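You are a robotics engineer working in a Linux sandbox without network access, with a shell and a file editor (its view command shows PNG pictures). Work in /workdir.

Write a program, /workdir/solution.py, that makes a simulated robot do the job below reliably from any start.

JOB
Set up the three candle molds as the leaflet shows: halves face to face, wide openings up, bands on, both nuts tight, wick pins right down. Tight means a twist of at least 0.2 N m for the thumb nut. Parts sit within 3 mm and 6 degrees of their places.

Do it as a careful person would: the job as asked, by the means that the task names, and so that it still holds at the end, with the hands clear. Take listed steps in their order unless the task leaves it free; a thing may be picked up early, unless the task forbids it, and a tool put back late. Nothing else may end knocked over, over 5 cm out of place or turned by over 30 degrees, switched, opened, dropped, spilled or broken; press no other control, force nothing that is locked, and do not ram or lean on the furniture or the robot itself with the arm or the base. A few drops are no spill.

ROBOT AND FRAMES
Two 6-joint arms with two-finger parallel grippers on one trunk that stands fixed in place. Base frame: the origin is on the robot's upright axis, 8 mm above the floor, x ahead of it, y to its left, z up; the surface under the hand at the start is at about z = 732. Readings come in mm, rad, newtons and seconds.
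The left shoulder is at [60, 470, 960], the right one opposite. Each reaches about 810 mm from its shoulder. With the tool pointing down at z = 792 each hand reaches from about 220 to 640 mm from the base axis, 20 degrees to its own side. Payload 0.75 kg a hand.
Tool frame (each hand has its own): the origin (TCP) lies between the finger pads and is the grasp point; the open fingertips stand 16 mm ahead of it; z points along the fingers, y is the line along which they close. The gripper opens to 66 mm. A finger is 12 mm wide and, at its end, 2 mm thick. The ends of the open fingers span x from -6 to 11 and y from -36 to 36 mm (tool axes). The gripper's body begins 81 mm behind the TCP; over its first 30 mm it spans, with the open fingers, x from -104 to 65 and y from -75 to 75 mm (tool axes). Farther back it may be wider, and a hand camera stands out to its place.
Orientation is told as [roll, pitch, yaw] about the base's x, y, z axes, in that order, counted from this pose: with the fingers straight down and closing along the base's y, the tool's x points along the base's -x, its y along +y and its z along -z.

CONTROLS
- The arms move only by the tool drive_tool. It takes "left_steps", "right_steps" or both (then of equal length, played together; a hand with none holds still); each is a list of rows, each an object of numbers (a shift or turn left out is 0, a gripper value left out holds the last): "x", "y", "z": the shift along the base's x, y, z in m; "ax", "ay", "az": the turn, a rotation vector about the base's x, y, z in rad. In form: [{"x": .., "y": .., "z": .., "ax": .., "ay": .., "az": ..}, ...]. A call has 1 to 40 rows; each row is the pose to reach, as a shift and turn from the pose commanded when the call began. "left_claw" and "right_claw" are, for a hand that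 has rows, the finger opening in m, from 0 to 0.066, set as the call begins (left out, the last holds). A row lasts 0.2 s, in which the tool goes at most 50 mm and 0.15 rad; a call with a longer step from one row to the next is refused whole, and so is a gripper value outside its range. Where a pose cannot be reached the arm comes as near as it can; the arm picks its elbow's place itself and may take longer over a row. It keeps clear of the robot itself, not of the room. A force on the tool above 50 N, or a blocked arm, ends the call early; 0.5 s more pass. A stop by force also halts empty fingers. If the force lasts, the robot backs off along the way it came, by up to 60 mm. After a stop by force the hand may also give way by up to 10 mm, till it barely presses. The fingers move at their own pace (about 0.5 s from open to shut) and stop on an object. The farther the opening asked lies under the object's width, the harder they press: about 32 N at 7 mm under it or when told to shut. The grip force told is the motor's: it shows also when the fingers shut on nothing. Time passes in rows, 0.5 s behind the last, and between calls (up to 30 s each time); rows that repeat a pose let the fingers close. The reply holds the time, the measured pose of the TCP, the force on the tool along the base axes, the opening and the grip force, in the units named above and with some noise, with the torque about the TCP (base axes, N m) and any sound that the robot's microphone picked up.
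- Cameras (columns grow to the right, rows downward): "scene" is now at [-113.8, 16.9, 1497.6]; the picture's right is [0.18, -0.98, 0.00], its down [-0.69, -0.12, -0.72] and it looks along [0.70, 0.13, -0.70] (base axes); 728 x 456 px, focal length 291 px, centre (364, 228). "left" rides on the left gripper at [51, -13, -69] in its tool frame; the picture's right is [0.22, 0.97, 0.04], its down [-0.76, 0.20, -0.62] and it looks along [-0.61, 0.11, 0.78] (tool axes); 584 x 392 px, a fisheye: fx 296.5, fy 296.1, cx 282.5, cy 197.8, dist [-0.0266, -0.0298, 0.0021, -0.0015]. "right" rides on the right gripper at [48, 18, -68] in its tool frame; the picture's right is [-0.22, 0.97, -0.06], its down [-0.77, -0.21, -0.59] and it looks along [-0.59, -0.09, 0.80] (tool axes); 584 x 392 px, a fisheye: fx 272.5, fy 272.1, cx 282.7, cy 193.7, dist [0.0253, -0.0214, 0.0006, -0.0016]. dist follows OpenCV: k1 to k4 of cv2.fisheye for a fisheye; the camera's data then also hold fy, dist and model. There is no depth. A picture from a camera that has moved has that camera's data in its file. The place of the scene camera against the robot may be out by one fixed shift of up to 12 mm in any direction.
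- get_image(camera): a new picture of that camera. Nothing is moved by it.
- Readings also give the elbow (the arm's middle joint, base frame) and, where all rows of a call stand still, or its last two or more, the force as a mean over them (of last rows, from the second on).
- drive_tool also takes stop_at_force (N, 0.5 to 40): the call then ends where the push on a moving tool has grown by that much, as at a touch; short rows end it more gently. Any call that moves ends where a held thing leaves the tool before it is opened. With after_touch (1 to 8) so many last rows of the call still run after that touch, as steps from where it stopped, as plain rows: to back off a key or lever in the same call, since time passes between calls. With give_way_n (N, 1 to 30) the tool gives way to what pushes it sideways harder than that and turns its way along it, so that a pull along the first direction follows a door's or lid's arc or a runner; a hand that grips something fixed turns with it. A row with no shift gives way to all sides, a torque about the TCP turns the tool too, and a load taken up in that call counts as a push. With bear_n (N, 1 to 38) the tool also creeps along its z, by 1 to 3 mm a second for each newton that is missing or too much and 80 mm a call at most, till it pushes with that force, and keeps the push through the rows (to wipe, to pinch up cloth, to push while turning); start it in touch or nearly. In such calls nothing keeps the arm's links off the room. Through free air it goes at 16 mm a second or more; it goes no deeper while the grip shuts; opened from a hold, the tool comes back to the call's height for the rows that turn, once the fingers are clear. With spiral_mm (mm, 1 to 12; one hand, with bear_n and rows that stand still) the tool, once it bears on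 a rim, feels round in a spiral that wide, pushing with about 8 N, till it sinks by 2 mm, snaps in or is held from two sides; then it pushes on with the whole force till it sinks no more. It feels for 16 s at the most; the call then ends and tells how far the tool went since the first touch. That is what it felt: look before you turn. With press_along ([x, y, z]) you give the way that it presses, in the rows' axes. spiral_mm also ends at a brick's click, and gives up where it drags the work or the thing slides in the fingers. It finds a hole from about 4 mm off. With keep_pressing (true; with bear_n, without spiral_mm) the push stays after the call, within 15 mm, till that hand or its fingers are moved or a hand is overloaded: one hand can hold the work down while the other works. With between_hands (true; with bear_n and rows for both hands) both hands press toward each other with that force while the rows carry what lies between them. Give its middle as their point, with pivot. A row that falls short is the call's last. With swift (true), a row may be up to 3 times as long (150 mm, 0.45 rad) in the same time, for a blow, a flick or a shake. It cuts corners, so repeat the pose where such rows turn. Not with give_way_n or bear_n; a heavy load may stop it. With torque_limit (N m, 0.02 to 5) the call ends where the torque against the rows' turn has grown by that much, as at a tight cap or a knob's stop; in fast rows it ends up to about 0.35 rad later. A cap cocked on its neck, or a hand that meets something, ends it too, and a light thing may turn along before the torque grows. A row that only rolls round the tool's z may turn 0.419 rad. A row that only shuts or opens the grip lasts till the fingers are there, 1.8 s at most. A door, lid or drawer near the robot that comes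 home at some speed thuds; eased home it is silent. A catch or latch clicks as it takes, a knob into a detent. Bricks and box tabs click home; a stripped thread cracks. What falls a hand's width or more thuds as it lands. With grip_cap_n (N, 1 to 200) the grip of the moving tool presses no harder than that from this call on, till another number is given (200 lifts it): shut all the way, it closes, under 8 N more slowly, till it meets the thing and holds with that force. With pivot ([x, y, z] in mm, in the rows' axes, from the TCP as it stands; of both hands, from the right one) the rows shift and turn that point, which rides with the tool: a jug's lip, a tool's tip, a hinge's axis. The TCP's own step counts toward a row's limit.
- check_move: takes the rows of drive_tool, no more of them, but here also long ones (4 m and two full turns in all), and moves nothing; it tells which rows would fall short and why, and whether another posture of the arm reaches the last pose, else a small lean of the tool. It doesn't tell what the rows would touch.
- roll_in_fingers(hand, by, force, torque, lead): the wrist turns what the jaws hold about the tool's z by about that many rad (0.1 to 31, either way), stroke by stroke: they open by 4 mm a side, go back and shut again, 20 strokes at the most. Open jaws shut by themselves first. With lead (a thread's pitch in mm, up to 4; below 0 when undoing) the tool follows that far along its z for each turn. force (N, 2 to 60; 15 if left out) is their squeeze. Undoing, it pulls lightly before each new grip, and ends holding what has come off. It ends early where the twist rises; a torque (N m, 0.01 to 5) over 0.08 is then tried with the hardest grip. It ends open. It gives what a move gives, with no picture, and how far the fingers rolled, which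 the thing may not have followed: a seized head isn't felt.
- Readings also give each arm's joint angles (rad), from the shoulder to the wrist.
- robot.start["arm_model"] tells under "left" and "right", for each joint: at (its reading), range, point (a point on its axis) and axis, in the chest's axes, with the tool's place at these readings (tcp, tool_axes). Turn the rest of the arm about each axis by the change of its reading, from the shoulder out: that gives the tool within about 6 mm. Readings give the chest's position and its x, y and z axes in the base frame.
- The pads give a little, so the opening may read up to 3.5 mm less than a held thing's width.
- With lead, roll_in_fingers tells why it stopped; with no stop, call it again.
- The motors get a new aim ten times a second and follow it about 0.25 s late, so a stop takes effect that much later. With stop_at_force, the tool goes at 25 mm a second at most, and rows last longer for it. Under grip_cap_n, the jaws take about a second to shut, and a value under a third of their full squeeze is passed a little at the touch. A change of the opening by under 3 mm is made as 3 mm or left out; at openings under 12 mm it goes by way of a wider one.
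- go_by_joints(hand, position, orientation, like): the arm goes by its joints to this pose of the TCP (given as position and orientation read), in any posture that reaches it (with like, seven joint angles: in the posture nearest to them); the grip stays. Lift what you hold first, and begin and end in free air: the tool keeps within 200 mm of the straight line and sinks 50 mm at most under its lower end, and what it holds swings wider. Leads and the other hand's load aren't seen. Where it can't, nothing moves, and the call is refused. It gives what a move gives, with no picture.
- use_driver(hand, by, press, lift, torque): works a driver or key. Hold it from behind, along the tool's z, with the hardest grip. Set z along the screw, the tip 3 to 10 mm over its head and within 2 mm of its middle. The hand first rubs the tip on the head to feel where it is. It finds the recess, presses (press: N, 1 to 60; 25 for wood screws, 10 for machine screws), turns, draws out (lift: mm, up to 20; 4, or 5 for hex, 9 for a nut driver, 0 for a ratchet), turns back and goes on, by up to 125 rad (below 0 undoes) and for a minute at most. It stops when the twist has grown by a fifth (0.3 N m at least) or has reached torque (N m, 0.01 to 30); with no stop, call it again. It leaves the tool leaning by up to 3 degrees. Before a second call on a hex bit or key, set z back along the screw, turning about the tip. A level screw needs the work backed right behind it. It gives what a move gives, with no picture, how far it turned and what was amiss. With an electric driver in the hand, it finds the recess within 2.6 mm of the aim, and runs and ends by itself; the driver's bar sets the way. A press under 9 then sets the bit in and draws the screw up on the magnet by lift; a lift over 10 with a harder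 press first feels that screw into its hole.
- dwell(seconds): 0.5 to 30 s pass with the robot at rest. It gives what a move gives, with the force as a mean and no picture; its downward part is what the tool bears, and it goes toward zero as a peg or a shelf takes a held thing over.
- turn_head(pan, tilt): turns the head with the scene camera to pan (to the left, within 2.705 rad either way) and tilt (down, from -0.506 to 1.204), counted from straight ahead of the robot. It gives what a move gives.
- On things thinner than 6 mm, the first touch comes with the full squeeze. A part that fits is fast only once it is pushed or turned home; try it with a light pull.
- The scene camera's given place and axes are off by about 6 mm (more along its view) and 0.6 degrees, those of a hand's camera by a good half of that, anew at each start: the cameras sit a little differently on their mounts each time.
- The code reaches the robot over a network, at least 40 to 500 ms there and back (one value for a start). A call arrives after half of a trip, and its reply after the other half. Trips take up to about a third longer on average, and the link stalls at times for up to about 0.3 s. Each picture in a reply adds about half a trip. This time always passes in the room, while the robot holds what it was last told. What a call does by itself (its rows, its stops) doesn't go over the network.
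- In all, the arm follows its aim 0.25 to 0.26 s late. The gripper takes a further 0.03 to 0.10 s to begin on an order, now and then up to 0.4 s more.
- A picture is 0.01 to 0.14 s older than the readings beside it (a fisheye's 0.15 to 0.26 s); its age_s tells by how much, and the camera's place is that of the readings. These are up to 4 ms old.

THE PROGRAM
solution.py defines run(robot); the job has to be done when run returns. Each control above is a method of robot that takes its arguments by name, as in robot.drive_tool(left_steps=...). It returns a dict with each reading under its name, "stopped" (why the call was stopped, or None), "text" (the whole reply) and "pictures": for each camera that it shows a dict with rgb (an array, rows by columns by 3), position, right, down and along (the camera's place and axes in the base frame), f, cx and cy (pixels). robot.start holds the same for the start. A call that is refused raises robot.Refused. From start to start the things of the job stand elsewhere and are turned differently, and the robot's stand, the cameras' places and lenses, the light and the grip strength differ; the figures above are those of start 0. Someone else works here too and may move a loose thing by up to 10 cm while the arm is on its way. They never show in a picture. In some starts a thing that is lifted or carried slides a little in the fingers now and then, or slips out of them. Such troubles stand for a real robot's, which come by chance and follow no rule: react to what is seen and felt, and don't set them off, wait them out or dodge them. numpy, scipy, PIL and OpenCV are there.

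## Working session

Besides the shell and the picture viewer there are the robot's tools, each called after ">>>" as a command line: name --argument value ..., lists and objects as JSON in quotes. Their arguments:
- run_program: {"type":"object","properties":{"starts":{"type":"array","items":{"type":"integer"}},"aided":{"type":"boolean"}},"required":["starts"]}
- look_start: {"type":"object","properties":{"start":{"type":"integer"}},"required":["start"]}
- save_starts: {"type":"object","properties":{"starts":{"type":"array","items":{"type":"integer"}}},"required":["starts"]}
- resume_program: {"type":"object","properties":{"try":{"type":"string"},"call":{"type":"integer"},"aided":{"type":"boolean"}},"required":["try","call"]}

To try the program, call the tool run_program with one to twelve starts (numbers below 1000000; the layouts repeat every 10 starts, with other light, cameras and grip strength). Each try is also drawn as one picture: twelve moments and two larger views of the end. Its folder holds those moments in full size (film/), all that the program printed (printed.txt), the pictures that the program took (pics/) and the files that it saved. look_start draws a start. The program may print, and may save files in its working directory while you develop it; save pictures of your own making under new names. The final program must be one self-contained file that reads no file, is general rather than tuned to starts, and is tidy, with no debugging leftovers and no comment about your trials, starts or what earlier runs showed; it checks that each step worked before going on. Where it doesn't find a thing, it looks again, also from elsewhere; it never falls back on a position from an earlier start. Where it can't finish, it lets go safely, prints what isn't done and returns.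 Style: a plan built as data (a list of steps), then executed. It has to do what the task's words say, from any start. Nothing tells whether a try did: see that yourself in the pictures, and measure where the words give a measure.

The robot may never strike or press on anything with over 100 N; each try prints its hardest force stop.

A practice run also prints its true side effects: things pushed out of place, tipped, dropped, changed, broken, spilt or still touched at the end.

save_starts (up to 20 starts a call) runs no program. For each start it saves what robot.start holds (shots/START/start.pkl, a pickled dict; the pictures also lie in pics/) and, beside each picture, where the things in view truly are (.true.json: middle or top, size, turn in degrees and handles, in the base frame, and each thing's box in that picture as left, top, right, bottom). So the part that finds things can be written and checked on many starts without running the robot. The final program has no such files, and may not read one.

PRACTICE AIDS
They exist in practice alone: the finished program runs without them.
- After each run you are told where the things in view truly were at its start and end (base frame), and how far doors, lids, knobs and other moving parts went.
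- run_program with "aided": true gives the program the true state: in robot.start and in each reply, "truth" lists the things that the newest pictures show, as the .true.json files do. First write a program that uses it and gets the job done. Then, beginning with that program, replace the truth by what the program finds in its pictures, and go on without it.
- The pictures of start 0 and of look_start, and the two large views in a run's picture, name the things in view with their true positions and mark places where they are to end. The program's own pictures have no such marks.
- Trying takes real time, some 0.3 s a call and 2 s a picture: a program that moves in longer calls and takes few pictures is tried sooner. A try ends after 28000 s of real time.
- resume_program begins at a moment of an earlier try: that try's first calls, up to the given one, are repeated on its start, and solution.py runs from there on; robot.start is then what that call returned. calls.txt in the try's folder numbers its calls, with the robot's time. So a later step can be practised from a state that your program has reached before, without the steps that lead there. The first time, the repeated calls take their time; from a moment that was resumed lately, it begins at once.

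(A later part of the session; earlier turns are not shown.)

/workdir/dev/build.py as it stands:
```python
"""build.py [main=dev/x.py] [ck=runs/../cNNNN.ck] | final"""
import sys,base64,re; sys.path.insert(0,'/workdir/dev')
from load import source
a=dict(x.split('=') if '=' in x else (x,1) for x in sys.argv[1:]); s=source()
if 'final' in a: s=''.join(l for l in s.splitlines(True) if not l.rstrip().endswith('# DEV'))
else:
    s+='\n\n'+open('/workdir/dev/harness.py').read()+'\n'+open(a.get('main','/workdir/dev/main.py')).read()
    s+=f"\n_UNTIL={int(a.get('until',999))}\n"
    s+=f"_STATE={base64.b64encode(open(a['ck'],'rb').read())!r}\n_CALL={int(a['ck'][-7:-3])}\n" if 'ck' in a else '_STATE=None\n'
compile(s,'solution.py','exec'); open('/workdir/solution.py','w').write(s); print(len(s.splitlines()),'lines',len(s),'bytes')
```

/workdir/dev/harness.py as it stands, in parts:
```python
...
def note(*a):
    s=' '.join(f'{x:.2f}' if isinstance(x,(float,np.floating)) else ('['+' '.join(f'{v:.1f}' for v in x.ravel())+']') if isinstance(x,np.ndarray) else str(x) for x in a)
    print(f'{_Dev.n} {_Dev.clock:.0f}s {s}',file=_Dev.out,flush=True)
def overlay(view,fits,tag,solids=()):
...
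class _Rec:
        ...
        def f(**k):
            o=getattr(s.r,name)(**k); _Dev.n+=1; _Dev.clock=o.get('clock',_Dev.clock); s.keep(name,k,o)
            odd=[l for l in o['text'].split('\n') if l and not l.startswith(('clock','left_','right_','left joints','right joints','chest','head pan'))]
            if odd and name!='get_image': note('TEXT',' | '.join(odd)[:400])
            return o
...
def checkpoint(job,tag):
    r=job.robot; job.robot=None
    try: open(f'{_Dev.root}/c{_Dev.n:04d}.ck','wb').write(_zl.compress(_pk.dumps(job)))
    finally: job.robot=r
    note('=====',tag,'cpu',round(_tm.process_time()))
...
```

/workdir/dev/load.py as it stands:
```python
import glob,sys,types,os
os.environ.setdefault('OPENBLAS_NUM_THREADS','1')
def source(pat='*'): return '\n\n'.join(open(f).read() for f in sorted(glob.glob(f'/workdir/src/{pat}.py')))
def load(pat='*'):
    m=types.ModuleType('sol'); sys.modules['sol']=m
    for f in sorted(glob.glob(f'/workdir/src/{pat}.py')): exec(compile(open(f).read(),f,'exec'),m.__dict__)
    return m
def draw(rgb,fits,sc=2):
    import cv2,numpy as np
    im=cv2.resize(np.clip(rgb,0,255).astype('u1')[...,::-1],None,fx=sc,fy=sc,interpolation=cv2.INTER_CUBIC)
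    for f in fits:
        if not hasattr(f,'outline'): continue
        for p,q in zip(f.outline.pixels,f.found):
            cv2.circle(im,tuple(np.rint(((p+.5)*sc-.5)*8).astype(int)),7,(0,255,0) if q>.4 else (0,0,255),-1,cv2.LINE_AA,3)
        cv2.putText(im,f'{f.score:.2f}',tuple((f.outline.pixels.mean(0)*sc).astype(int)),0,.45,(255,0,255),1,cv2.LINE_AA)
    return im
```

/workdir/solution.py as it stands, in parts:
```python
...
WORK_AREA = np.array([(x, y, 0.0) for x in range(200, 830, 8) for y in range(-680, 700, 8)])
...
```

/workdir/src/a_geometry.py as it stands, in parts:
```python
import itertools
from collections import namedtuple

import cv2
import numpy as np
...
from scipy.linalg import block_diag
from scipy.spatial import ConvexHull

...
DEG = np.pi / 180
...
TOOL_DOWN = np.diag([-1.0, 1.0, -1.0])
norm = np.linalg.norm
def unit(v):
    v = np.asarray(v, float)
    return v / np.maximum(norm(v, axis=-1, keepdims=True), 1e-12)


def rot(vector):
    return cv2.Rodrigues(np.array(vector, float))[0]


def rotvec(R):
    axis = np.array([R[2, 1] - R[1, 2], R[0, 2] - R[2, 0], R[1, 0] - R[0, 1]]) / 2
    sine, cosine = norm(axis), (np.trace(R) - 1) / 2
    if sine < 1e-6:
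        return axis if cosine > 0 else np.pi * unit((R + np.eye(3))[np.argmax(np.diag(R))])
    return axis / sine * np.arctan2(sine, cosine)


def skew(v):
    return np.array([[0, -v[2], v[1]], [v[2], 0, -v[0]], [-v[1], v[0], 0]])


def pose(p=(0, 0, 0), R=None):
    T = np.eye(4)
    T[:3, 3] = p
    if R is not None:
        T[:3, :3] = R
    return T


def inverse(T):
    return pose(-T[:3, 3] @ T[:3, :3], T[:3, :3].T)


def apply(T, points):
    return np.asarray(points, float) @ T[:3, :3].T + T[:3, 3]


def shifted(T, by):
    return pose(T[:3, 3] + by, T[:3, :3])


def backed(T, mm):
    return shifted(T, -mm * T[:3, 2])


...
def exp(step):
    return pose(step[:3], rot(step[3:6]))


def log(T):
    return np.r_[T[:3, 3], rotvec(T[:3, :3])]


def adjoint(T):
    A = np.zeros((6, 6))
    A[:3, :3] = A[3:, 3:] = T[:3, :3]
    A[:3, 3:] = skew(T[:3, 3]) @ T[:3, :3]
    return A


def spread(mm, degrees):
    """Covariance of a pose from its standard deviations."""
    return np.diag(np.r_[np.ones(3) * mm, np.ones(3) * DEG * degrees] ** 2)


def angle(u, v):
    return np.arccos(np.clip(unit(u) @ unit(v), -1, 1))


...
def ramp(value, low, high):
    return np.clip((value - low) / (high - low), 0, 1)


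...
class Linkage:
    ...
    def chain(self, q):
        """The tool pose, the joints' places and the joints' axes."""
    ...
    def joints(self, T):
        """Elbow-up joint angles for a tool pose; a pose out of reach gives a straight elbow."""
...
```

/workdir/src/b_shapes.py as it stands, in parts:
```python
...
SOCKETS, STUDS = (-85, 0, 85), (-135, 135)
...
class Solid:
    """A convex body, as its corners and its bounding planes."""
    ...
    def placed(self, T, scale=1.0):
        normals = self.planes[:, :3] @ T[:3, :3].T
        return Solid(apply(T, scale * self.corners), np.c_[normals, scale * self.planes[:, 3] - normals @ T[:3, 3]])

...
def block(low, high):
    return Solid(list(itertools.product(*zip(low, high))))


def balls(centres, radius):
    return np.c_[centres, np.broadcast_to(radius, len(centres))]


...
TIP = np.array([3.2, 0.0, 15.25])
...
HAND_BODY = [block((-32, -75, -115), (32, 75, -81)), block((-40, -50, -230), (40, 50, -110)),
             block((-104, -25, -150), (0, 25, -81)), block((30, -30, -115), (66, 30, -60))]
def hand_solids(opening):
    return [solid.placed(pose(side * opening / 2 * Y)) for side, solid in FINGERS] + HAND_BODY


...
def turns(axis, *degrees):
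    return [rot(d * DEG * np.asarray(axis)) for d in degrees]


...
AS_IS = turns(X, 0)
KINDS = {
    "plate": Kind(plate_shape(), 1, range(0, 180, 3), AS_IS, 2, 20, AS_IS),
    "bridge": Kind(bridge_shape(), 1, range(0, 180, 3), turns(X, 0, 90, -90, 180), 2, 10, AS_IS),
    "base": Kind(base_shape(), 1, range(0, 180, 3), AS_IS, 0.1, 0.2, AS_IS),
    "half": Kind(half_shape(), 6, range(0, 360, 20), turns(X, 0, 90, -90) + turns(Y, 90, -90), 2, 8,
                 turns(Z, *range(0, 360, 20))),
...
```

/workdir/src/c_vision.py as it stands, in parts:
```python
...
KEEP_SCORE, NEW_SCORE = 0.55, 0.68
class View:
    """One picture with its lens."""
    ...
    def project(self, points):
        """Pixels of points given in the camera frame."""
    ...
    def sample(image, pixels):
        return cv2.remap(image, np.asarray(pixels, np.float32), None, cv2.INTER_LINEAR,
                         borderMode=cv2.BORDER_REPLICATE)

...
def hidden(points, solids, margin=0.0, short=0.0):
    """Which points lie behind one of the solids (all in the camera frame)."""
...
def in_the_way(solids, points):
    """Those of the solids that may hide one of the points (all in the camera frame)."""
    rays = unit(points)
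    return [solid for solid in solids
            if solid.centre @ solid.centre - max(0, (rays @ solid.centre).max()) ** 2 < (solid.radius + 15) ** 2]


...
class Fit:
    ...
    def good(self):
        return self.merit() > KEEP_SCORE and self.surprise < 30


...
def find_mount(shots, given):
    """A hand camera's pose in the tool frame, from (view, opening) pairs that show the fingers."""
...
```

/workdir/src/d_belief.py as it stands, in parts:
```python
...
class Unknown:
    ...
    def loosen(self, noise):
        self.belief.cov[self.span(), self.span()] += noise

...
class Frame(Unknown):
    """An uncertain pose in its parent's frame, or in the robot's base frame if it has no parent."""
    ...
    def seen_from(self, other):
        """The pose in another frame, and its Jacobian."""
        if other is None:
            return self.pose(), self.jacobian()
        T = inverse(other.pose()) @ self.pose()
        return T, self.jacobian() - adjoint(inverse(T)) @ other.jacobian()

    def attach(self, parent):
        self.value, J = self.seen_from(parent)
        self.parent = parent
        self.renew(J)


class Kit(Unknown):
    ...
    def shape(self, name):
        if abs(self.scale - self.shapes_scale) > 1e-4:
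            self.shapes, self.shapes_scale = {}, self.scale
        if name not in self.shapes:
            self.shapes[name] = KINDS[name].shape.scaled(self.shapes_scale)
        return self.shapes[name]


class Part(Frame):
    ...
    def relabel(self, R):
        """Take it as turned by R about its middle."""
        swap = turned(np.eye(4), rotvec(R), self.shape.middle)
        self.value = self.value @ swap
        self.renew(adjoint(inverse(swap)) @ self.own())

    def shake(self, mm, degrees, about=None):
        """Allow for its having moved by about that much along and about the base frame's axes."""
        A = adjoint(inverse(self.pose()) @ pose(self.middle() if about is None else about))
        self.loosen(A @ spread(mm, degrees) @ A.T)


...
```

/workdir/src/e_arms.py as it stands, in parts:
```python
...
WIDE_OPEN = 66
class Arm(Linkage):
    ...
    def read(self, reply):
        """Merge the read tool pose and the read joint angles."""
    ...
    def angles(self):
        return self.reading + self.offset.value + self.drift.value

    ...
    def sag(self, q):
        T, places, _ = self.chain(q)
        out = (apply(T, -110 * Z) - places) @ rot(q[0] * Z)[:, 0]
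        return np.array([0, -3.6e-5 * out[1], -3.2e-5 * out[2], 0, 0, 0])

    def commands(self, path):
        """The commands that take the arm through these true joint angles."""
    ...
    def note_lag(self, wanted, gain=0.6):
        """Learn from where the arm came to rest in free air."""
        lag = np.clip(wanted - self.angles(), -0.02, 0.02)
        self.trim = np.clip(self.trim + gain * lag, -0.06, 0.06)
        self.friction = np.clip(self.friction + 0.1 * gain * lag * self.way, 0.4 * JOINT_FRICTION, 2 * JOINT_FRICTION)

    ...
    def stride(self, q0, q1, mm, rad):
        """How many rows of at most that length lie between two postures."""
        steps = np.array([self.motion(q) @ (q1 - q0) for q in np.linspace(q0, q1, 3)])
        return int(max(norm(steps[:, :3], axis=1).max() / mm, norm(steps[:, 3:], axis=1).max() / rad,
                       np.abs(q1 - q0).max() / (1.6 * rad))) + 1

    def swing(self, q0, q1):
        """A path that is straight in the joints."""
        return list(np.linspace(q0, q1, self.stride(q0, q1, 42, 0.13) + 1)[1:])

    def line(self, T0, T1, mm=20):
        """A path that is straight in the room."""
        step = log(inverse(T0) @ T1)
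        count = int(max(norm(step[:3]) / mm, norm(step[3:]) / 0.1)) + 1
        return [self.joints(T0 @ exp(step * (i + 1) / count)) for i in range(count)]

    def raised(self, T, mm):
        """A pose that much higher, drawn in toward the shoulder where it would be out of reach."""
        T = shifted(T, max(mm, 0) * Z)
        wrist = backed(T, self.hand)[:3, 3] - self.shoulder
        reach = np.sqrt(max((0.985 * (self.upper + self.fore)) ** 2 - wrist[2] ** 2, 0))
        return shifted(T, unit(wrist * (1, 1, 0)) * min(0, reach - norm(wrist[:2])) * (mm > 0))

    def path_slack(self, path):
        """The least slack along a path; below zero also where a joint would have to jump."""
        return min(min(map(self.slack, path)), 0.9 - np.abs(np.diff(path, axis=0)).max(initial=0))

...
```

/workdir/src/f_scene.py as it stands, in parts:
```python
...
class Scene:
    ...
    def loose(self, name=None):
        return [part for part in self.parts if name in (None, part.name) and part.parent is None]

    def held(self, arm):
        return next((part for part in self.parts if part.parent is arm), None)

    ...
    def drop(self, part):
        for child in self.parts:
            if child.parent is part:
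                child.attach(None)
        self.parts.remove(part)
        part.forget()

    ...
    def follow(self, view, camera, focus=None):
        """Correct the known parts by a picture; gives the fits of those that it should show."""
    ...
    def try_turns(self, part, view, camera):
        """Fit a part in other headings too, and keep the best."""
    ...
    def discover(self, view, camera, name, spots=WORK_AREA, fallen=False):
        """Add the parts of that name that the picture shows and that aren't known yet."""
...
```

```bash
cd /workdir && rm src/g_rig.py && cat > src/g_room.py <<'E'
# --------------------------------------------------------------------------
# Grips, clearances, routes and viewpoints
# --------------------------------------------------------------------------

SLAB = block((-300, -650, 600), (186, 650, 833))
SLAB_EDGE = balls(np.linspace((186, -650, 833), (186, 650, 833), 130), 0)
LEAFLET = Solid([(x, y, z) for x in (-250, 250) for y, z in ((120, 0), (300, 0), (210, 330), (300, 330))])
GAZE = rot(22 * DEG * Y)
BACK_OFF, SPARE_OPENING = 45, 12


class Body:
    """Solids that move with the tool."""

    def __init__(self, solids):
        self.planes = np.vstack([solid.planes for solid in solids])
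        self.starts = np.cumsum([0] + [len(solid.planes) for solid in solids[:-1]])
        self.corners = np.vstack([solid.corners for solid in solids])
        self.low, self.high = self.corners.min(0), self.corners.max(0)

    def gap(self, T, cloud):
        points, reach = apply(inverse(T), cloud[:, :3]), cloud[:, 3:] + 40
        near = ((points > self.low - reach) & (points < self.high + reach)).all(1)
        distances = np.maximum.reduceat(self.planes[:, :3] @ points[near].T + self.planes[:, 3:], self.starts)
        return (distances - cloud[near, 3]).min(initial=40)

    def lowest(self, T):
        return (self.corners @ T[2, :3]).min() + T[2, 3]


PALM = Body(HAND_BODY)


class Grip:
    """A way to hold a part: the fingers close along a heading and their tips pass a point by some depth."""

    def __init__(self, point, across, width, depth, lean, roll, merit, tip):
        self.point, self.width, self.merit = np.array(point, float), width, merit
        self.R = rot((across - 90) * DEG * Z) @ rot(lean * DEG * Y) @ TOOL_DOWN @ rot(roll * DEG * Z)
        self.reach = self.R @ (tip - depth * Z)

    def tool(self, T, scale):
        """The tool's pose for a part at T; a part that seems nearly level is taken as level."""
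        up = T[:3, :3] @ np.round(T[2, :3])
        R = (rot(np.cross(up, Z)) if angle(up, Z) < 4 * DEG else np.eye(3)) @ T[:3, :3]
        return pose(apply(T, scale * self.point) - R @ self.reach, R @ self.R)


def grips(point, across, width, leans, depth=0, merit=1.0, best=None, camera_above=1.0, tip=TIP):
    """Grips at these leans, with the camera on either side; they count less the farther from the best lean."""
    best = abs(leans[0]) if best is None else best
    return [Grip(point, across, width, depth, lean, roll,
                 merit * (1 - abs(abs(lean) - best) / 200) * (camera_above if lean * (roll - 90) < 0 else 1), tip)
            for lean in leans for roll in (0, 180)]


def either_way(*leans):
    return sorted({sign * lean for lean in leans for sign in (1, -1)}, key=abs)


# fitting: grips in which a part can be put in its place; others: grips that only do for moving it;
# alike: turns that leave it the same; lift: how far it is first raised; keys: the points that have to line up.
Handling = namedtuple("Handling", "fitting others alike lift keys")
HANDLING = {
    "half": Handling(
        grips((0, 0, 79), 0, 42, either_way(0, 15, 25, 32, 40), best=25, camera_above=0.8),
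        grips((0, 0, 79), 0, 42, either_way(55, 68, 80), merit=0.9)
        + sum((grips((0, 0, 77), a, 46, either_way(55, 68, 80), 12, 0.6) for a in (-24, 24)), [])
        + sum((grips((0, 0, 77), a, 43, either_way(68, 80), 18, 0.4) for a in (-45, 45)), [])
        + sum((grips((x, 0, 79), 90, 19, either_way(0, 30, 55, 68, 80), 0, 0.7) for x in (-16, 16)), []),
        AS_IS, 40, [(-21, 0, 0), (21, 0, 0)]),
    "band": Handling(
        grips((0, 0, 7), 90, 45.8, either_way(0, 12, 24, 33)) + grips((0, 0, 7), 0, 49.6, either_way(0, 12, 24, 33)),
        [], turns(Z, 0, 180), 30, [(-21, 0, 0), (21, 0, 0)]),
    "plate": Handling(
        grips((0, 0, 2), 90, 52, either_way(0, 10, 20, 28, 35)),
        [], turns(Z, 0, 180), 30, [(x, 0, 0) for x in STUDS]),
    "bridge": Handling(
        grips((0, 0, 16), 90, 16, either_way(0, 10, 20, 28, 35)),
        [], turns(Z, 0, 180), 30, [(x, 0, 0) for x in STUDS]),
    "nut": Handling(
        grips((0, 0, 6.5), 90, 28, [0], tip=TIP * Z)[:1], grips((0, 0, 8), 90, 28, [15, 28, 36], merit=0.9),
        turns(Z, *range(0, 360, 30)), 30, [(0, 0, 0)]),
    "pin": Handling(
        grips((0, 0, 131), 90, 15, [15, 30, 45, 60, 75], 4),
        [], turns(Z, *range(0, 360, 15)), 45, [(0, 0, 0)]),
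}
STUD_GRIPS = {x: sum((grips((x, 0, 118), a, 8, [30, 45, 60, 75], 8, best=45) for a in range(0, 360, 15)), [])
              for x in STUDS}


class Room:
    """What stands in a hand's way just now."""

    def __init__(self, scene, without=(), arm=None):
        self.table = scene.kit.table
        self.walls = [SLAB] + scene.walls
        parts = [part for part in scene.parts if part not in without and part.trust > 0]
        self.cloud = np.vstack([SLAB_EDGE, scene.pin_block] + [part.cloud() for part in parts]
                               + ([] if arm is None else [arm.cloud()]))

    def gap(self, arm, q, body):
        """How near the hand, its load or the forearm come to anything but the table."""
        T, places, _ = arm.chain(q)
        corners = apply(T, body.corners)
        along = unit(places[3] - places[2])
        beside = self.cloud[:, :3] - places[2]
        beside -= np.outer(np.clip(beside @ along, 0, arm.fore), along)
        return min(body.gap(T, self.cloud), (norm(beside, axis=1) - self.cloud[:, 3]).min() - 45,
                   PALM.lowest(T) - self.table - 12, *(wall.distance(corners).min() for wall in self.walls))

    def rate(self, arm, T, width, lift):
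        """From 0 to 1: how well the hand can take or leave a part at this tool pose."""
        if arm.slack(arm.joints(T)) < 0:
            return 0
        poses = [backed(T, BACK_OFF), backed(T, BACK_OFF / 2), T] + [shifted(T, h * lift * Z) for h in (0.3, 0.6, 1)]
        path = [arm.joints(P) for P in poses]
        slack = arm.path_slack(path)
        body = open_hand(round(min(width + SPARE_OPENING, WIDE_OPEN)))
        if slack < 0 or body.lowest(T) < self.table - 3:
            return 0
        gap = min(self.gap(arm, q, body) for q in path)
        return ramp(gap, 0, 8) * (0.1 + 0.9 * ramp(slack, 0, 0.25))

    def route(self, arm, T, body):
        """A path to a tool pose, by way of the lowest level that is clear, and how well it keeps its distance."""
        start, best = arm.pose(), (-np.inf, None)
        near = max(norm(apply(start, body.corners) - apply(T, body.corners), axis=1)) < 70
        for level in (0, 125, 180, 230)[not near:]:
            high = [arm.raised(P, self.table + level - body.lowest(P)) for P in (start, T)]
            up, down = [arm.angles()] + arm.line(start, high[0]), [arm.joints(high[1])] + arm.line(high[1], T)
            across = arm.swing(up[-1], down[0])
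            gaps = [[self.gap(arm, q, body) for q in leg] for leg in (up, across, down)]
            needs = np.clip([gaps[0][0], min(gaps[0][0], gaps[2][-1]) if near else 25, gaps[2][-1]], 2, (10, 25, 10))
            excuse = max(0, 2 - gaps[0][0]), 0, max(0, 2 - gaps[2][-1])
            merit = min((np.array(list(map(min, gaps))) + excuse) / needs)
            path = up[1:] + across + down[1:]
            merit = min(merit, 1) + 4 * min(0, arm.path_slack(path) + 0.05)
            if merit > best[0]:
                best = merit, path
            if merit > 0.7:
                break
        return best

    def vantage(self, arm, points, solids, distance, slope, blind=0 * X):
        """A tool pose from which the camera sees the points, best from that far and steep, not along blind."""
        target, now, options = points.mean(0), arm.angles(), []
        for yaw, down, spin in itertools.product(range(0, 360, 20), range(15, 90, 15), range(0, 360, 60)):
            look = rot(yaw * DEG * Z) @ rot((90 + down) * DEG * Y)
            R = look @ rot(spin * DEG * Z) @ GAZE
            for farther in (1, 1.3, 1.7, 2.2):
                T = pose(target - farther * distance * look[:, 2] - R @ arm.camera.value[:3, 3], R)
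                q = arm.joints(T)
                if arm.slack(q) > 0.1:
                    options.append((1.5 * farther + abs(down - slope) / 30 + 0.12 * norm(q - now)
                                    + 3 * (unit(look[:2, 2]) @ blind[:2]) ** 2, T, q))
        body, best = open_hand(WIDE_OPEN), (np.inf, None)
        for cost, T, q in sorted(options, key=lambda option: option[0]):
            if cost > best[0]:
                break
            if body.lowest(T) > self.table + 60 and self.gap(arm, q, body) > 25:
                to_camera = inverse(T @ arm.camera.value)
                seen = apply(to_camera, points)
                cost += 5 * hidden(seen, in_the_way([s.placed(to_camera) for s in solids], seen), 1, 6).mean()
                if cost < best[0] and self.route(arm, T, body)[0] > 0.4:
                    best = cost, T
        return best[1]


@lru_cache(None)
def open_hand(opening):
    return Body(hand_solids(opening))
E
cat > src/h_rig.py <<'E'
# --------------------------------------------------------------------------
# Driving the robot and looking at things
# --------------------------------------------------------------------------

PARKED = {"left": pose((290, 500, 1040), TOOL_DOWN), "right": pose((290, -500, 1040), TOOL_DOWN)}
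# The stretches of the table that each hand looks over, their y counted from the base's first place.
LOOKOUTS = {"left": [(480, 60), (680, 120), (660, 380), (420, 380), (320, 150)],
            "right": [(480, -80), (620, -280), (520, -420), (340, -300)]}


class Trouble(Exception):
    """Something didn't work; the step may be tried again."""


class Rig(Scene):
    def __init__(self, robot):
        super().__init__(robot.start)
        self.robot, self.head, self.base = robot, None, None
        self.walls, self.pin_block, self.middle = [], np.zeros((0, 4)), 0
        self.random = np.random.default_rng(0)

    def other(self, arm):
        return self.arms[arm is self.arms[0]]

    def call(self, control, **arguments):
        reply = getattr(self.robot, control)(**arguments)
        for arm in self.arms:
            arm.read(reply)
        return reply

    def play(self, commands, openings=None, **options):
        """Send each arm its commands, a row each, and set the openings given."""
        count = max(map(len, commands.values()))
        table = {arm: [arm.command] + list(qs) + [qs[-1]] * (count - len(qs)) for arm, qs in commands.items()}
        rows = {arm: [] for arm in table}
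        for i in range(count):
            pieces = max(arm.stride(qs[i], qs[i + 1], 49, 0.147) for arm, qs in table.items())
            for arm, qs in table.items():
                rows[arm] += list(np.linspace(qs[i], qs[i + 1], pieces + 1)[1:])
        for arm, opening in (openings or {}).items():
            options[arm.side + "_claw"] = float(np.clip(opening, 0, WIDE_OPEN)) / 1000
        for first in range(0, max(map(len, rows.values())), 40):
            steps = {arm.side + "_steps": arm.rows(qs[first:first + 40]) for arm, qs in rows.items()}
            reply = self.call("drive_tool", **steps, **options)
            if reply["stopped"]:
                for arm in rows:
                    arm.command = arm.reading + arm.sag(arm.reading) + arm.trim
                raise Trouble("a move was stopped: " + reply["stopped"])
        return reply

    def move(self, paths, openings=None, gain=0.6):
        """Follow paths of true joint angles and come to rest; with a gain, they end in free air."""
        self.play({arm: arm.commands(path + path[-1:]) for arm, path in paths.items()}, openings)
        for arm, path in paths.items():
            arm.note_lag(path[-1], gain)

    def glide(self, arm, T, mm=12, gain=0.6, opening=None):
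        """Go straight to a tool pose, that many mm a row."""
        self.move({arm: arm.line(arm.pose(), T, mm)}, None if opening is None else {arm: opening}, gain)

    def settle(self, arm, T, points=(TIP,), within=0.8):
        """Go to a tool pose in free air and correct till these points of the tool frame are there."""
        for attempt in range(4):
            self.glide(arm, T, 6, 0.4 if attempt else 0.6)
            if norm((apply(arm.pose(), points) - apply(T, points)) * (1, 1, 0.5), axis=1).max() < within:
                break

    def set_fingers(self, openings):
        self.play({arm: [arm.command] * 4 for arm in openings}, openings)

    def travel(self, arm, T, opening=None):
        """Go to a tool pose over whatever is in the way; the other arm makes room if it has to."""
        load = self.held(arm)
        body = Body(hand_solids(max(arm.opening, opening or 0))
                    + ([solid.placed(load.value) for solid in load.shape.solids] if load else []))
        merit, path = Room(self, [load], self.other(arm)).route(arm, T, body)
        if merit < 0.7 and T is not PARKED[arm.side] and Room(self, [load]).route(arm, T, body)[0] > merit:
            self.park(self.other(arm))
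            merit, path = Room(self, [load], self.other(arm)).route(arm, T, body)
        if merit < 0.7: note('  route merit', merit)  # DEV
        if merit < 0 and T is not PARKED[arm.side]:
            raise Trouble("there is no clear way for the hand")
        self.move({arm: path}, None if opening is None else {arm: opening})
        if load:
            load.shake(2, 3, arm.pose()[:3, 3])

    def park(self, *arms):
        for arm in sorted(arms, key=lambda arm: -arm.pose()[2, 3]):
            if norm(arm.pose()[:3, 3] - PARKED[arm.side][:3, 3]) > 30:
                self.travel(arm, PARKED[arm.side])

    def picture(self, camera):
        return View(self.robot.get_image(camera=camera)["pictures"][camera])

    def look(self, arm, focus=None):
        """Take a picture with a hand camera and learn from it; gives the view and the fits."""
        view = self.picture(arm.side)
        fits = self.follow(view, arm.camera, focus)
        overlay(view, fits.values(), arm.side)  # DEV
        note('  look', arm.side, *[f"{'*' * (p is focus)}{p.name}:{f.score:.2f}/{f.surprise:.0f}" for p, f in fits.items() if p is focus or p is self.base or not f.good()])  # DEV
        return view, fits

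    def face(self, arms, points, distance, slope, blind=0 * X, ignoring=()):
        """Bring the first of these arms that can to where its camera shows the points; gives that arm."""
        for arm in arms:
            other = self.other(arm)
            solids = [solid for part in self.parts if part not in ignoring for solid in part.solids()]
            if not self.held(other) and norm(other.pose()[:2, 3] - points.mean(0)[:2]) < 330:
                self.park(other)
            T = Room(self, (), other).vantage(arm, points, solids + other.solids(), distance, slope, blind)
            if T is not None:
                self.travel(arm, T, WIDE_OPEN)
                return arm
        return None

    def free_arms(self, point):
        """The empty-handed arms, the one nearer to the point first."""
        return sorted((arm for arm in self.arms if not self.held(arm)), key=lambda arm: norm(arm.shoulder - point))

    def overview(self):
        """A picture of the whole table with the arms out of the way."""
        self.park(*self.arms)
        view = self.picture("scene")
        self.head = self.head or Frame(self.belief, None, view.given, spread(9, 0.6))
        fits = self.follow(view, self.head)
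        overlay(view, fits.values(), 'scene')  # DEV
        return view

    def table_tones(self):
        """How each cell of the table differs in tone from the bare mat."""
        view = self.overview()
        tones = view.sample(view.tones, view.project(apply(inverse(self.head.pose()), GRID + self.kit.table * Z)))
        mat = (np.abs(GRID[..., 1] - self.middle) < 560) & (GRID[..., 0] > 224)
        return np.where(mat[..., None], tones - np.median(tones[mat & (GRID[..., 0] < 600)], axis=0), -1)

    def sweep(self, names, fallen=False, enough=lambda: False):
        """Look over the table with the hand cameras for parts of these kinds."""
        for stretches in itertools.zip_longest(*LOOKOUTS.values()):
            for arm, stretch in zip(self.arms, stretches):
                if stretch is None or self.held(arm) or enough():
                    continue
                spot = np.r_[stretch + self.random.normal(0, 40 * fallen, 2), self.kit.table + 30] + self.middle * Y
                if self.face([arm], spot[None], 330, 60, ignoring=self.parts):
                    view, _ = self.look(arm)
                    for name in names:
                        if sum(part.name == name and part.trust > 1 for part in self.parts) < KINDS[name].count:
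                            self.discover(view, arm.camera, name, fallen=fallen)

    def inspect(self, part):
        """Look at a loose part from close by; gives it, or the one found near its place, or None."""
        distance = max(180, part.shape.high[0] * 1.8)
        arm = self.face(self.free_arms(part.middle()), apply(part.pose(), part.shape.points[::12]), distance,
                        45 if part.name == "pin" else 60, ignoring=[part])
        if arm is None:
            self.drop(part)
            return None
        view, _ = self.look(arm)
        if part in self.parts:
            if self.try_turns(part, view, arm.camera).merit() > NEW_SCORE:
                part.trust = 3
                return part
            self.drop(part)
        middle = apply(part.value, part.shape.middle)
        spots = WORK_AREA[norm(WORK_AREA[:, :2] - middle[:2], axis=1) < 150]
        found = self.discover(view, arm.camera, part.name, spots, True)
        note('  lost', part.name, middle, 'found', *[p.middle() for p in found])  # DEV
        return None

    def search_for(self, name):
        """Make sure that a loose part of this kind is known."""
        if not self.loose(name):
            self.discover(self.overview(), self.head, name, fallen=True)
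        self.sweep([name], True, lambda: self.loose(name))
        if not self.loose(name):
            raise Trouble(f"no {name} is to be seen")
E
cat > src/i_hands.py <<'E'
# --------------------------------------------------------------------------
# Picking parts up and putting them down
# --------------------------------------------------------------------------

Hold = namedtuple("Hold", "rating arm grip turn")
NO_HOLD = Hold(0, None, None, None)


def best_pair(takes, leaves):
    """The hold that does best both for taking and for leaving a part."""
    return max((hold._replace(rating=hold.rating * leaves[key].rating * hold.grip.merit)
                for key, hold in takes.items() if key in leaves), key=lambda hold: hold.rating, default=NO_HOLD)


class Hands(Rig):
    def holds(self, room, name, T, lift, keys):
        """Of the (arm, grip) pairs, those that work on a part at T, best first."""
        found = []
        for arm, grip in keys:
            best = NO_HOLD
            for turn in HANDLING[name].alike:
                rating = room.rate(arm, grip.tool(T @ pose(R=turn), self.kit.scale), grip.width * self.kit.scale, lift)
                if rating > best.rating:
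                    best = Hold(rating, arm, grip, turn)
                if rating == 1:
                    break
            found += [best] * int(best.rating > 0)
        return {hold[1:3]: hold for hold in sorted(found, key=lambda hold: -hold.rating * hold.grip.merit)}

    def takes(self, part, anyhow):
        handling = HANDLING[part.name]
        return self.holds(Room(self, [part]), part.name, part.pose(), handling.lift,
                          itertools.product(self.arms, handling.fitting + handling.others * anyhow))

    def bare_places(self, part, keep_out=None):
        """Poses in which the part could stand on the bare mat, with how roomy they are (0 to 1), in random order."""
        bare = (np.abs(self.table_tones()) < (0.035, 0.035, 0.35)).all(-1)
        taken = np.vstack([other.cloud()[:, :2] for other in self.parts if other.parent not in self.arms])
        bare &= cKDTree(taken).query(GRID[..., :2])[0] > CELL
        for solid in self.base.solids()[:1] + [keep_out] * (keep_out is not None):
            bare &= solid.distance(WORK_AREA + (self.kit.table + 10) * Z).reshape(bare.shape) > 0
        space = CELL * ndimage.distance_transform_edt(bare)
        places = []
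        for spot in self.random.permutation(GRID[(space > 25) & (GRID[..., 0] < 620)])[:1500]:
            T = pose(spot + self.kit.table * Z, rot(self.random.uniform(-np.pi, np.pi) * Z))
            cells = (part.cloud(T)[::3, :2] - GRID[0, 0, :2]) / CELL
            least = ndimage.map_coordinates(space, cells.T, order=1).min()
            if least > 14:
                places.append((0.3 + 0.7 * ramp(least, 14, 45), T))
        return sorted(places, key=lambda place: -round(place[0], 1))

    def stopover(self, part, takes, leaves, keep_out=None):
        """The best hold and place for standing a part on the table so that it can then be left as wanted."""
        places, room = self.bare_places(part, keep_out), Room(self, [part])
        firsts, seconds = list(takes)[:8], list(leaves)[:8]
        limit = best_pair(takes, dict.fromkeys(takes, Hold(1, *NO_HOLD[1:]))).rating
        best = 0, None, None
        for tried, (roominess, T) in enumerate(places):
            if best[0] > limit * roominess * (1 - tried / 400):
                break
            first = best_pair(takes, self.holds(room, part.name, T, 30, firsts))
            if first.rating * roominess > best[0]:
                second = best_pair(self.holds(room, part.name, T, 30, seconds), leaves)
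                rating = first.rating * roominess * (0.01 + second.rating)
                if rating > best[0]:
                    best = rating, first, T
        return best

    def pick(self, part, hold):
        arm, width = hold.arm, hold.grip.width * self.kit.scale
        part.relabel(hold.turn)
        T = hold.grip.tool(part.pose(), self.kit.scale)
        note('pick', part.name, part.middle(), arm.side, 'rating', hold.rating, 'lean', angle(T[:3, 2], -Z) / DEG, 'width', width, 'camera', 'above' if T[2, 0] > 0 else 'below')  # DEV
        self.travel(arm, backed(T, BACK_OFF), WIDE_OPEN)
        for _ in range(3):
            fit = self.look(arm, part)[1].get(part)
            before, T = T, hold.grip.tool(part.pose(), self.kit.scale)
            change = log(inverse(before) @ T)
            if fit is None or not fit.good() or norm(change[:3]) > 20 or norm(change[3:]) > 15 * DEG:
                raise Trouble(f"the {part.name} isn't where it was")
            if norm(change[:3]) < 3:
                break
            self.glide(arm, backed(T, BACK_OFF))
        self.glide(arm, backed(T, 25), opening=width + SPARE_OPENING + 4)
        self.settle(arm, T, within=1.2)
        part.attach(arm)
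        self.set_fingers({arm: 0})
        note('  width', arm.opening, 'of', width)  # DEV
        part.shake(1.5, 2)
        if abs(arm.opening + 1 - width) > 6:
            self.let_go(arm, None)
            raise Trouble(f"the fingers missed the {part.name}")
        self.glide(arm, shifted(T, HANDLING[part.name].lift * Z), 8)

    def let_go(self, arm, parent):
        """Open the fingers and draw them back; the part stays with its new parent."""
        part = self.held(arm)
        part.attach(parent)
        part.shake(1.5, 2)
        self.set_fingers({arm: arm.opening + SPARE_OPENING})
        self.glide(arm, backed(arm.pose(), BACK_OFF), 8)

    def check_load(self, arm):
        """See how the part sits in the fingers."""
        part = self.held(arm)
        for _ in range(2):
            if arm.opening < 4:
                raise Trouble(f"the {part.name} has slipped out")
            fit = self.look(arm, part)[1].get(part)
            if fit is not None and fit.good():
                return
            part.shake(4, 10, arm.pose()[:3, 3])
        raise Trouble(f"the {part.name} isn't in the fingers as it should be")

    def best_turn(self, arm, T, lift):
        """Of the poses that look the same as T, the one in which the held part is best left."""
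        part = self.held(arm)
        room = Room(self, [part])
        options = [T @ pose(R=turn) for turn in HANDLING[part.name].alike]
        ratings = [room.rate(arm, P @ inverse(part.value), arm.opening, lift) for P in options]
        if max(ratings) == 0:
            raise Trouble(f"the {part.name} can't be put there as it is held")
        return options[np.argmax(ratings)]

    def put_down(self, arm, T):
        part = self.held(arm)
        self.check_load(arm)
        T = self.best_turn(arm, T, 25)
        note('put down', part.name, T[:3, 3])  # DEV
        self.travel(arm, shifted(T, 25 * Z) @ inverse(part.value))
        self.check_load(arm)
        T[2, 3] = self.kit.table
        self.settle(arm, shifted(T, 6 * Z) @ inverse(part.value), within=2)
        self.glide(arm, shifted(T, -4 * Z) @ inverse(part.value), 2, gain=0)
        note('  rests at', part.pose()[2, 3] - self.kit.table)  # DEV
        self.let_go(arm, None)

    def fetch(self, name, T, lift):
        """Pick up a part of this kind so that it can be left at T; gives the arm."""
        inspected = []
        for _ in range(12):
            self.search_for(name)
            leaves = self.holds(Room(self), name, T, lift, itertools.product(self.arms, HANDLING[name].fitting))
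            options = [(best_pair(self.takes(part, False), leaves), part) for part in self.loose(name)]
            hold, part = max(options, key=lambda pair: pair[0].rating + 0.2 * (pair[1] in inspected)
                             + 0.1 * pair[1].trust - pair[1].middle()[0] / 4000)
            if part not in inspected:
                inspected.append(self.inspect(part))
                continue
            if hold.rating < 0.25 and name != "pin":
                rating, first, place = self.stopover(part, self.takes(part, True), leaves)
                note('  direct', hold.rating, 'stopover', rating, 'leaves', [round(h.rating, 2) for h in leaves.values()][:3])  # DEV
                if rating > 2 * hold.rating:
                    self.pick(part, first)
                    self.put_down(first.arm, place)
                    inspected.remove(part)
                    continue
            if hold.rating == 0:
                raise Trouble(f"the {name} can't be reached")
            self.pick(part, hold)
            return hold.arm
        raise Trouble(f"no {name} could be taken")

    def set_aside(self, part, keep_out):
        easy = dict.fromkeys(((arm, grip) for arm in self.arms for grip in HANDLING[part.name].fitting[:2]),
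                             Hold(1, *NO_HOLD[1:]))
        _, hold, place = self.stopover(part, self.takes(part, True), easy, keep_out)
        if hold is None:
            raise Trouble(f"the {part.name} can't be moved out of the way")
        self.pick(part, hold)
        self.put_down(hold.arm, place)
E
cat > src/j_job.py <<'E'
# --------------------------------------------------------------------------
# The steps of the job
# --------------------------------------------------------------------------

# A part's place on the base: where its origin goes, its heading, the height at which it first meets the other parts,
# and how far beside its place it hovers, enters, and is pushed at the end.
Seat = namedtuple("Seat", "name place yaw entry beside")
HOVER = 12


class Job(Hands):
    def survey(self):
        """Find the hand cameras' mounts and the parts."""
        self.call("turn_head", pan=0.1, tilt=0.85)
        view = self.overview()
        for arm in self.arms:
            shots = [(View(self.robot.start["pictures"][arm.side]), self.robot.start[arm.side + "_gripper_width"]),
                     (self.picture(arm.side), arm.opening)]
            arm.camera.value = find_mount(shots, arm.camera.value)
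            A = adjoint(inverse(arm.camera.value))
            arm.camera.loosen(A @ spread(0.4, 0.3) @ A.T)
        for name in ("plate", "bridge", "base"):
            if not self.loose(name):
                self.discover(view, self.head, name)
        self.search_for("base")
        self.base = self.loose("base")[0]
        if self.base.pose()[0, 1] < 0:
            self.base.relabel(rot(np.pi * Z))
        self.walls, self.middle = [LEAFLET.placed(self.base.pose())], self.base.middle()[1]
        self.sweep([name for name in KINDS if name != "base"])
        pins = sorted((part.middle() for part in self.loose("pin") if part.trust > 1), key=lambda p: p[1])
        if len(pins) > 1:
            along = unit((pins[-1] - pins[0]) * (1, 1, 0))
            row = np.linspace(pins[0] - 22 * along, pins[-1] + 22 * along, 40) * (1, 1, 0) + (self.kit.table + 33) * Z
            self.pin_block = balls(np.vstack([row + aside * np.cross(Z, along) for aside in (-17, 0, 17)]), 0)

    def working_place(self):
        """Where the base is to stand: close to the robot, where both hands reach it from above."""
        wood = GRID[self.table_tones()[..., 0] > 0.06] + (self.kit.table + 10) * Z
        for part in self.loose("nut") + self.loose("band"):
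            wood = wood[norm(wood - part.middle(), axis=1) > 45]
        places = [pose((x, y, self.kit.table), rot(-np.pi / 2 * Z)) for x in (264, 254, 244) for y in (15, 35, -5)]
        return min(places, key=lambda T: (self.base.shape.solids[0].placed(T).distance(wood) < 15).sum())

    def bring_base(self):
        """Clear the working place and carry the base there by its studs, with both hands."""
        goal = self.working_place()
        keep_out = block((-215, -95, 0), (215, 95, 50)).placed(goal)
        for _ in range(10):
            footprint = block(self.base.shape.low - 99 * Z, self.base.shape.high).placed(goal)
            blocking = [part for part in self.loose() if part is not self.base and part.name != "pin"
                        and (footprint.distance(part.cloud()[:, :3]).min() < 20
                             or footprint.distance(part.middle()[None])[0] < 55)]
            if not blocking:
                break
            if self.inspect(blocking[0]):
                self.set_aside(blocking[0], keep_out)
        else:
            raise Trouble("the working place isn't clear")
        self.carry_base(goal)

    def base_way(self, goal):
        """The poses through which the base is carried, just high enough."""
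        start = self.base.pose()
        step = log(inverse(start) @ goal)
        stops = [start @ exp(share * step) for share in np.linspace(0, 1, 5)]
        under = block(self.base.shape.low - 99 * Z, self.base.shape.high)
        cloud = np.vstack([part.cloud()[:, :3] for part in self.loose() if part is not self.base])
        top = max(cloud[under.placed(T).distance(cloud) < 25, 2].max(initial=self.kit.table + 30) for T in stops)
        return [start] + [shifted(T, (top + 25 - self.kit.table) * Z) for T in stops] + [goal]

    def stud_grip(self, arm, way):
        room, scale, best = Room(self, [self.base]), self.kit.scale, (0, None)
        for grip in STUD_GRIPS[STUDS[arm.side == "right"]]:
            tools = [grip.tool(T, scale) for T in way]
            rating = grip.merit * ramp(arm.path_slack([arm.joints(T) for T in tools]), 0, 0.3)
            if rating > best[0]:
                rating *= room.rate(arm, tools[0], 30, 0) * room.rate(arm, tools[-1], 30, 0)
                rating *= ramp(min(room.gap(arm, arm.joints(T), open_hand(8)) for T in tools), 0, 30)
                best = max(best, (rating, grip), key=lambda pair: pair[0])
        note('  stud grip', arm.side, best[0], best[1] and best[1].tool(way[0], 1)[:3, 2])  # DEV
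        if best[1] is None:
            raise Trouble("the base's studs can't be reached")
        return best[1]

    def carry_base(self, goal):
        base = self.base
        holds = {arm: self.stud_grip(arm, self.base_way(goal)) for arm in self.arms}
        for arm, grip in holds.items():
            self.travel(arm, backed(grip.tool(base.pose(), self.kit.scale), BACK_OFF), 40)
        for arm in self.arms:
            fit = self.look(arm, base)[1].get(base)
            if fit is None or not fit.good():
                raise Trouble("the base isn't where it was")
        way = self.base_way(shifted(goal, (self.kit.table - goal[2, 3]) * Z))

        def carry(T0, T1, gain):
            count = int(norm(T1[:3, 3] - T0[:3, 3]) / 10) + 1
            poses = [T0 @ exp(log(inverse(T0) @ T1) * (i + 1) / count) for i in range(count)]
            self.move({arm: [arm.joints(grip.tool(T, self.kit.scale)) for T in poses] for arm, grip in holds.items()},
                      gain=gain)
            note('  carry', *[arm.pose()[:3, 3] - grip.tool(T1, self.kit.scale)[:3, 3] for arm, grip in holds.items()])  # DEV

        for arm, grip in holds.items():
            self.settle(arm, grip.tool(way[0], self.kit.scale), within=1.5)
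        unloaded = {arm: (arm.trim, arm.friction) for arm in self.arms}
        self.set_fingers(dict.fromkeys(self.arms, 0))
        try:
            if min(arm.opening for arm in self.arms) < 3:
                raise Trouble("the fingers missed a stud")
            carry(way[0], way[1], 0.8)
            for T0, T1 in zip(way[1:2] + way[1:-2], way[1:-1]):
                carry(T0, T1, 0.8)
            carry(way[-2], shifted(way[-1], 5 * Z), 0.8)
            base.value = way[-1]
        finally:
            rest = {arm: arm.command - arm.trim + unloaded[arm][0] for arm in self.arms}
            self.play({arm: np.linspace(arm.command, rest[arm], 10) for arm in self.arms})
            for arm in self.arms:
                arm.trim, arm.friction = unloaded[arm]
            base.shake((8, 8, 0.2), (0.05, 0.05, 3), base.pose()[:3, 3])
            self.set_fingers(dict.fromkeys(self.arms, 40))
            self.move({arm: arm.line(arm.pose(), backed(arm.pose(), BACK_OFF + 15)) for arm in self.arms})
        self.look_at_base()

    def look_at_base(self):
        for arm in self.free_arms(self.base.middle()):
            points = apply(self.base.pose(), np.array([(x, 0, 70) for x in SOCKETS]))
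            if self.face([arm], points, 250, 50, Y, self.parts):
                fit = self.look(arm, self.base)[1].get(self.base)
                if fit is None or not fit.good():
                    raise Trouble("the base isn't where it was")

    def seat_pose(self, seat):
        return pose(self.kit.scale * np.array(seat.place), rot(seat.yaw * DEG * Z))

    def fit(self, seat):
        """Fetch a part and put it in its seat."""
        lift = seat.entry * self.kit.scale + HOVER
        arm = next((arm for arm in self.arms if self.held(arm) and self.held(arm).name == seat.name), None)
        arm = arm or self.fetch(seat.name, self.base.pose() @ self.seat_pose(seat), lift)
        checkpoint(self, 'holding')  # DEV
        Insertion(self, arm, seat).run()


class Insertion:
    """Putting the held part into its seat."""

    def __init__(self, job, arm, seat):
        self.job, self.arm, self.seat, self.part = job, arm, seat, job.held(arm)
        self.entry = seat.entry * job.kit.scale
        self.keys = job.kit.scale * np.array(HANDLING[seat.name].keys)
        job.check_load(arm)
        self.goal = inverse(job.base.pose()) @ job.best_turn(arm, job.base.pose() @ job.seat_pose(seat), self.entry + HOVER)

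    def tool(self, *offset):
        """The tool pose that puts the part that far from its seat, along the base's axes."""
        return self.job.base.pose() @ shifted(self.goal, offset) @ inverse(self.part.value)

    def offsets(self):
        return apply(self.part.seen_from(self.job.base)[0], self.keys) - apply(self.goal, self.keys)

    def height(self):
        return self.offsets()[:, 2].mean()

    def doubt(self):
        """The key point that is least well known against the base: how badly, along which way, and where it is."""
        T, J = self.part.seen_from(self.job.base)
        R, doubts = self.part.pose()[:3, :3], []
        for key in self.keys:
            K = (R @ np.c_[np.eye(3), -skew(key)] @ J)[:2]
            values, vectors = np.linalg.eigh(K @ self.job.belief.cov @ K.T)
            doubts.append((np.sqrt(values[1]), np.r_[vectors[:, 1], 0], apply(self.part.pose(), key)))
        return max(doubts, key=lambda doubt: doubt[0])

    def sight(self, within):
        """Look with the hand's own camera, then with the other hand's till the part's place is well known."""
        job, other = self.job, self.job.other(self.arm)
        job.check_load(self.arm)
        for _ in range(3):
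            doubt, blind, key = self.doubt()
            note('  doubt', doubt, blind[:2], 'at', self.offsets())  # DEV
            points = key - HOVER / 2 * Z + np.array([(0, 0, 5), (0, 0, -3)])
            if doubt < within or not job.face([other], points, 170, 30, blind, [self.part]):
                break
            job.look(other, self.part)

    def sink(self, x, y):
        """Go down in short pushes as far as the part goes."""
        while True:
            height = self.height()
            self.job.glide(self.arm, self.tool(x, y, max(min(height, self.entry) - 7, -3)), 2, gain=0)
            note('  sink', self.offsets())  # DEV
            if self.height() > min(height, self.entry) - 3 or self.height() < 2:
                return self.height()

    def run(self):
        job, arm, part = self.job, self.arm, self.part
        hover, enter, home = self.seat.beside
        job.travel(arm, self.tool(0, hover, self.entry + HOVER))
        for attempt in range(12):
            if attempt % 2 == 0:
                self.sight(0.2)
            x, y = job.random.normal(0, min(0.1 * attempt, 0.6), 2)
            job.settle(arm, self.tool(x, y + enter, self.entry + 4), apply(part.value, self.keys))
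            note('  settled', self.offsets())  # DEV
            if self.sink(x, y + enter) < 3:
                break
            job.glide(arm, self.tool(x, y + enter, self.entry + 6), 4)
            part.shake(0.3, 1, arm.pose()[:3, 3])
        else:
            raise Trouble(f"the {part.name} doesn't go in")
        if home != enter:
            job.glide(arm, self.tool(0, enter, 3), 2, gain=0)
            job.glide(arm, self.tool(0, home, 3), 2, gain=0)
        job.glide(arm, self.tool(0, home, -4), 2, gain=0)
        note('  home', self.offsets(), 'attempts', attempt + 1)  # DEV
        job.let_go(arm, job.base)
        part.seat = self.seat
        job.look(arm, part)
        note('  released', self.offsets(), rotvec((inverse(self.goal) @ part.value)[:3, :3]) / DEG)  # DEV


Step = namedtuple("Step", "title action arguments")
MOLDS = list(zip(("left", "middle", "right"), SOCKETS))
PLAN = [
    Step("find the parts", Job.survey, ()),
    Step("bring the base within reach", Job.bring_base, ()),
    *(Step(f"stand the {mold} rear half in the base", Job.fit, (Seat("half", (x, 9.8, 10), 0, 10, (-7, -7, 3)),))
      for mold, x in MOLDS),
    *(Step(f"stand the {mold} front half against it", Job.fit, (Seat("half", (x, -9.5, 10), 180, 10, (-10, 0, 0)),))
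      for mold, x in MOLDS),
    *(Step(f"slide the {mold} band on", Job.fit, (Seat("band", (x, 0, 76), 0, 24, (0, 0, 0)),)) for mold, x in MOLDS),
    Step("lay the pouring plate over the studs", Job.fit, (Seat("plate", (0, 0, 100), 0, 48, (0, 0, 0)),)),
    Step("set the pin bridge on the plate", Job.fit, (Seat("bridge", (0, 0, 108), 0, 40, (0, 0, 0)),)),
]
E
cat > dev/main.py <<'E'
def _main(robot,job):
    if job is None: job=Job(robot); job.at=0
    while job.at<min(_UNTIL,len(PLAN)):
        step=PLAN[job.at]; checkpoint(job,f'{job.at} {step.title}')
        step.action(job,*step.arguments); job.at+=1
        if job.at==1: note('scale',job.kit.scale*100,'table',job.kit.table,*[f'{p.name}{p.trust}{p.middle()[:2].round().astype(int)}' for p in job.parts])
    checkpoint(job,'end')
E
python3 - <<'E'
import sys; sys.path.insert(0,'/workdir/dev'); from sub import *
sub('a','from collections import namedtuple\n','from collections import namedtuple\nfrom functools import lru_cache\n')
sub('a','import ConvexHull','import ConvexHull, cKDTree')
E
python3 dev/build.py until=8 && time python3 -c "import solution"
```

```text
1891 lines 90820 bytes
real	0m0.583s
user	0m0.615s
sys	0m0.071s
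```

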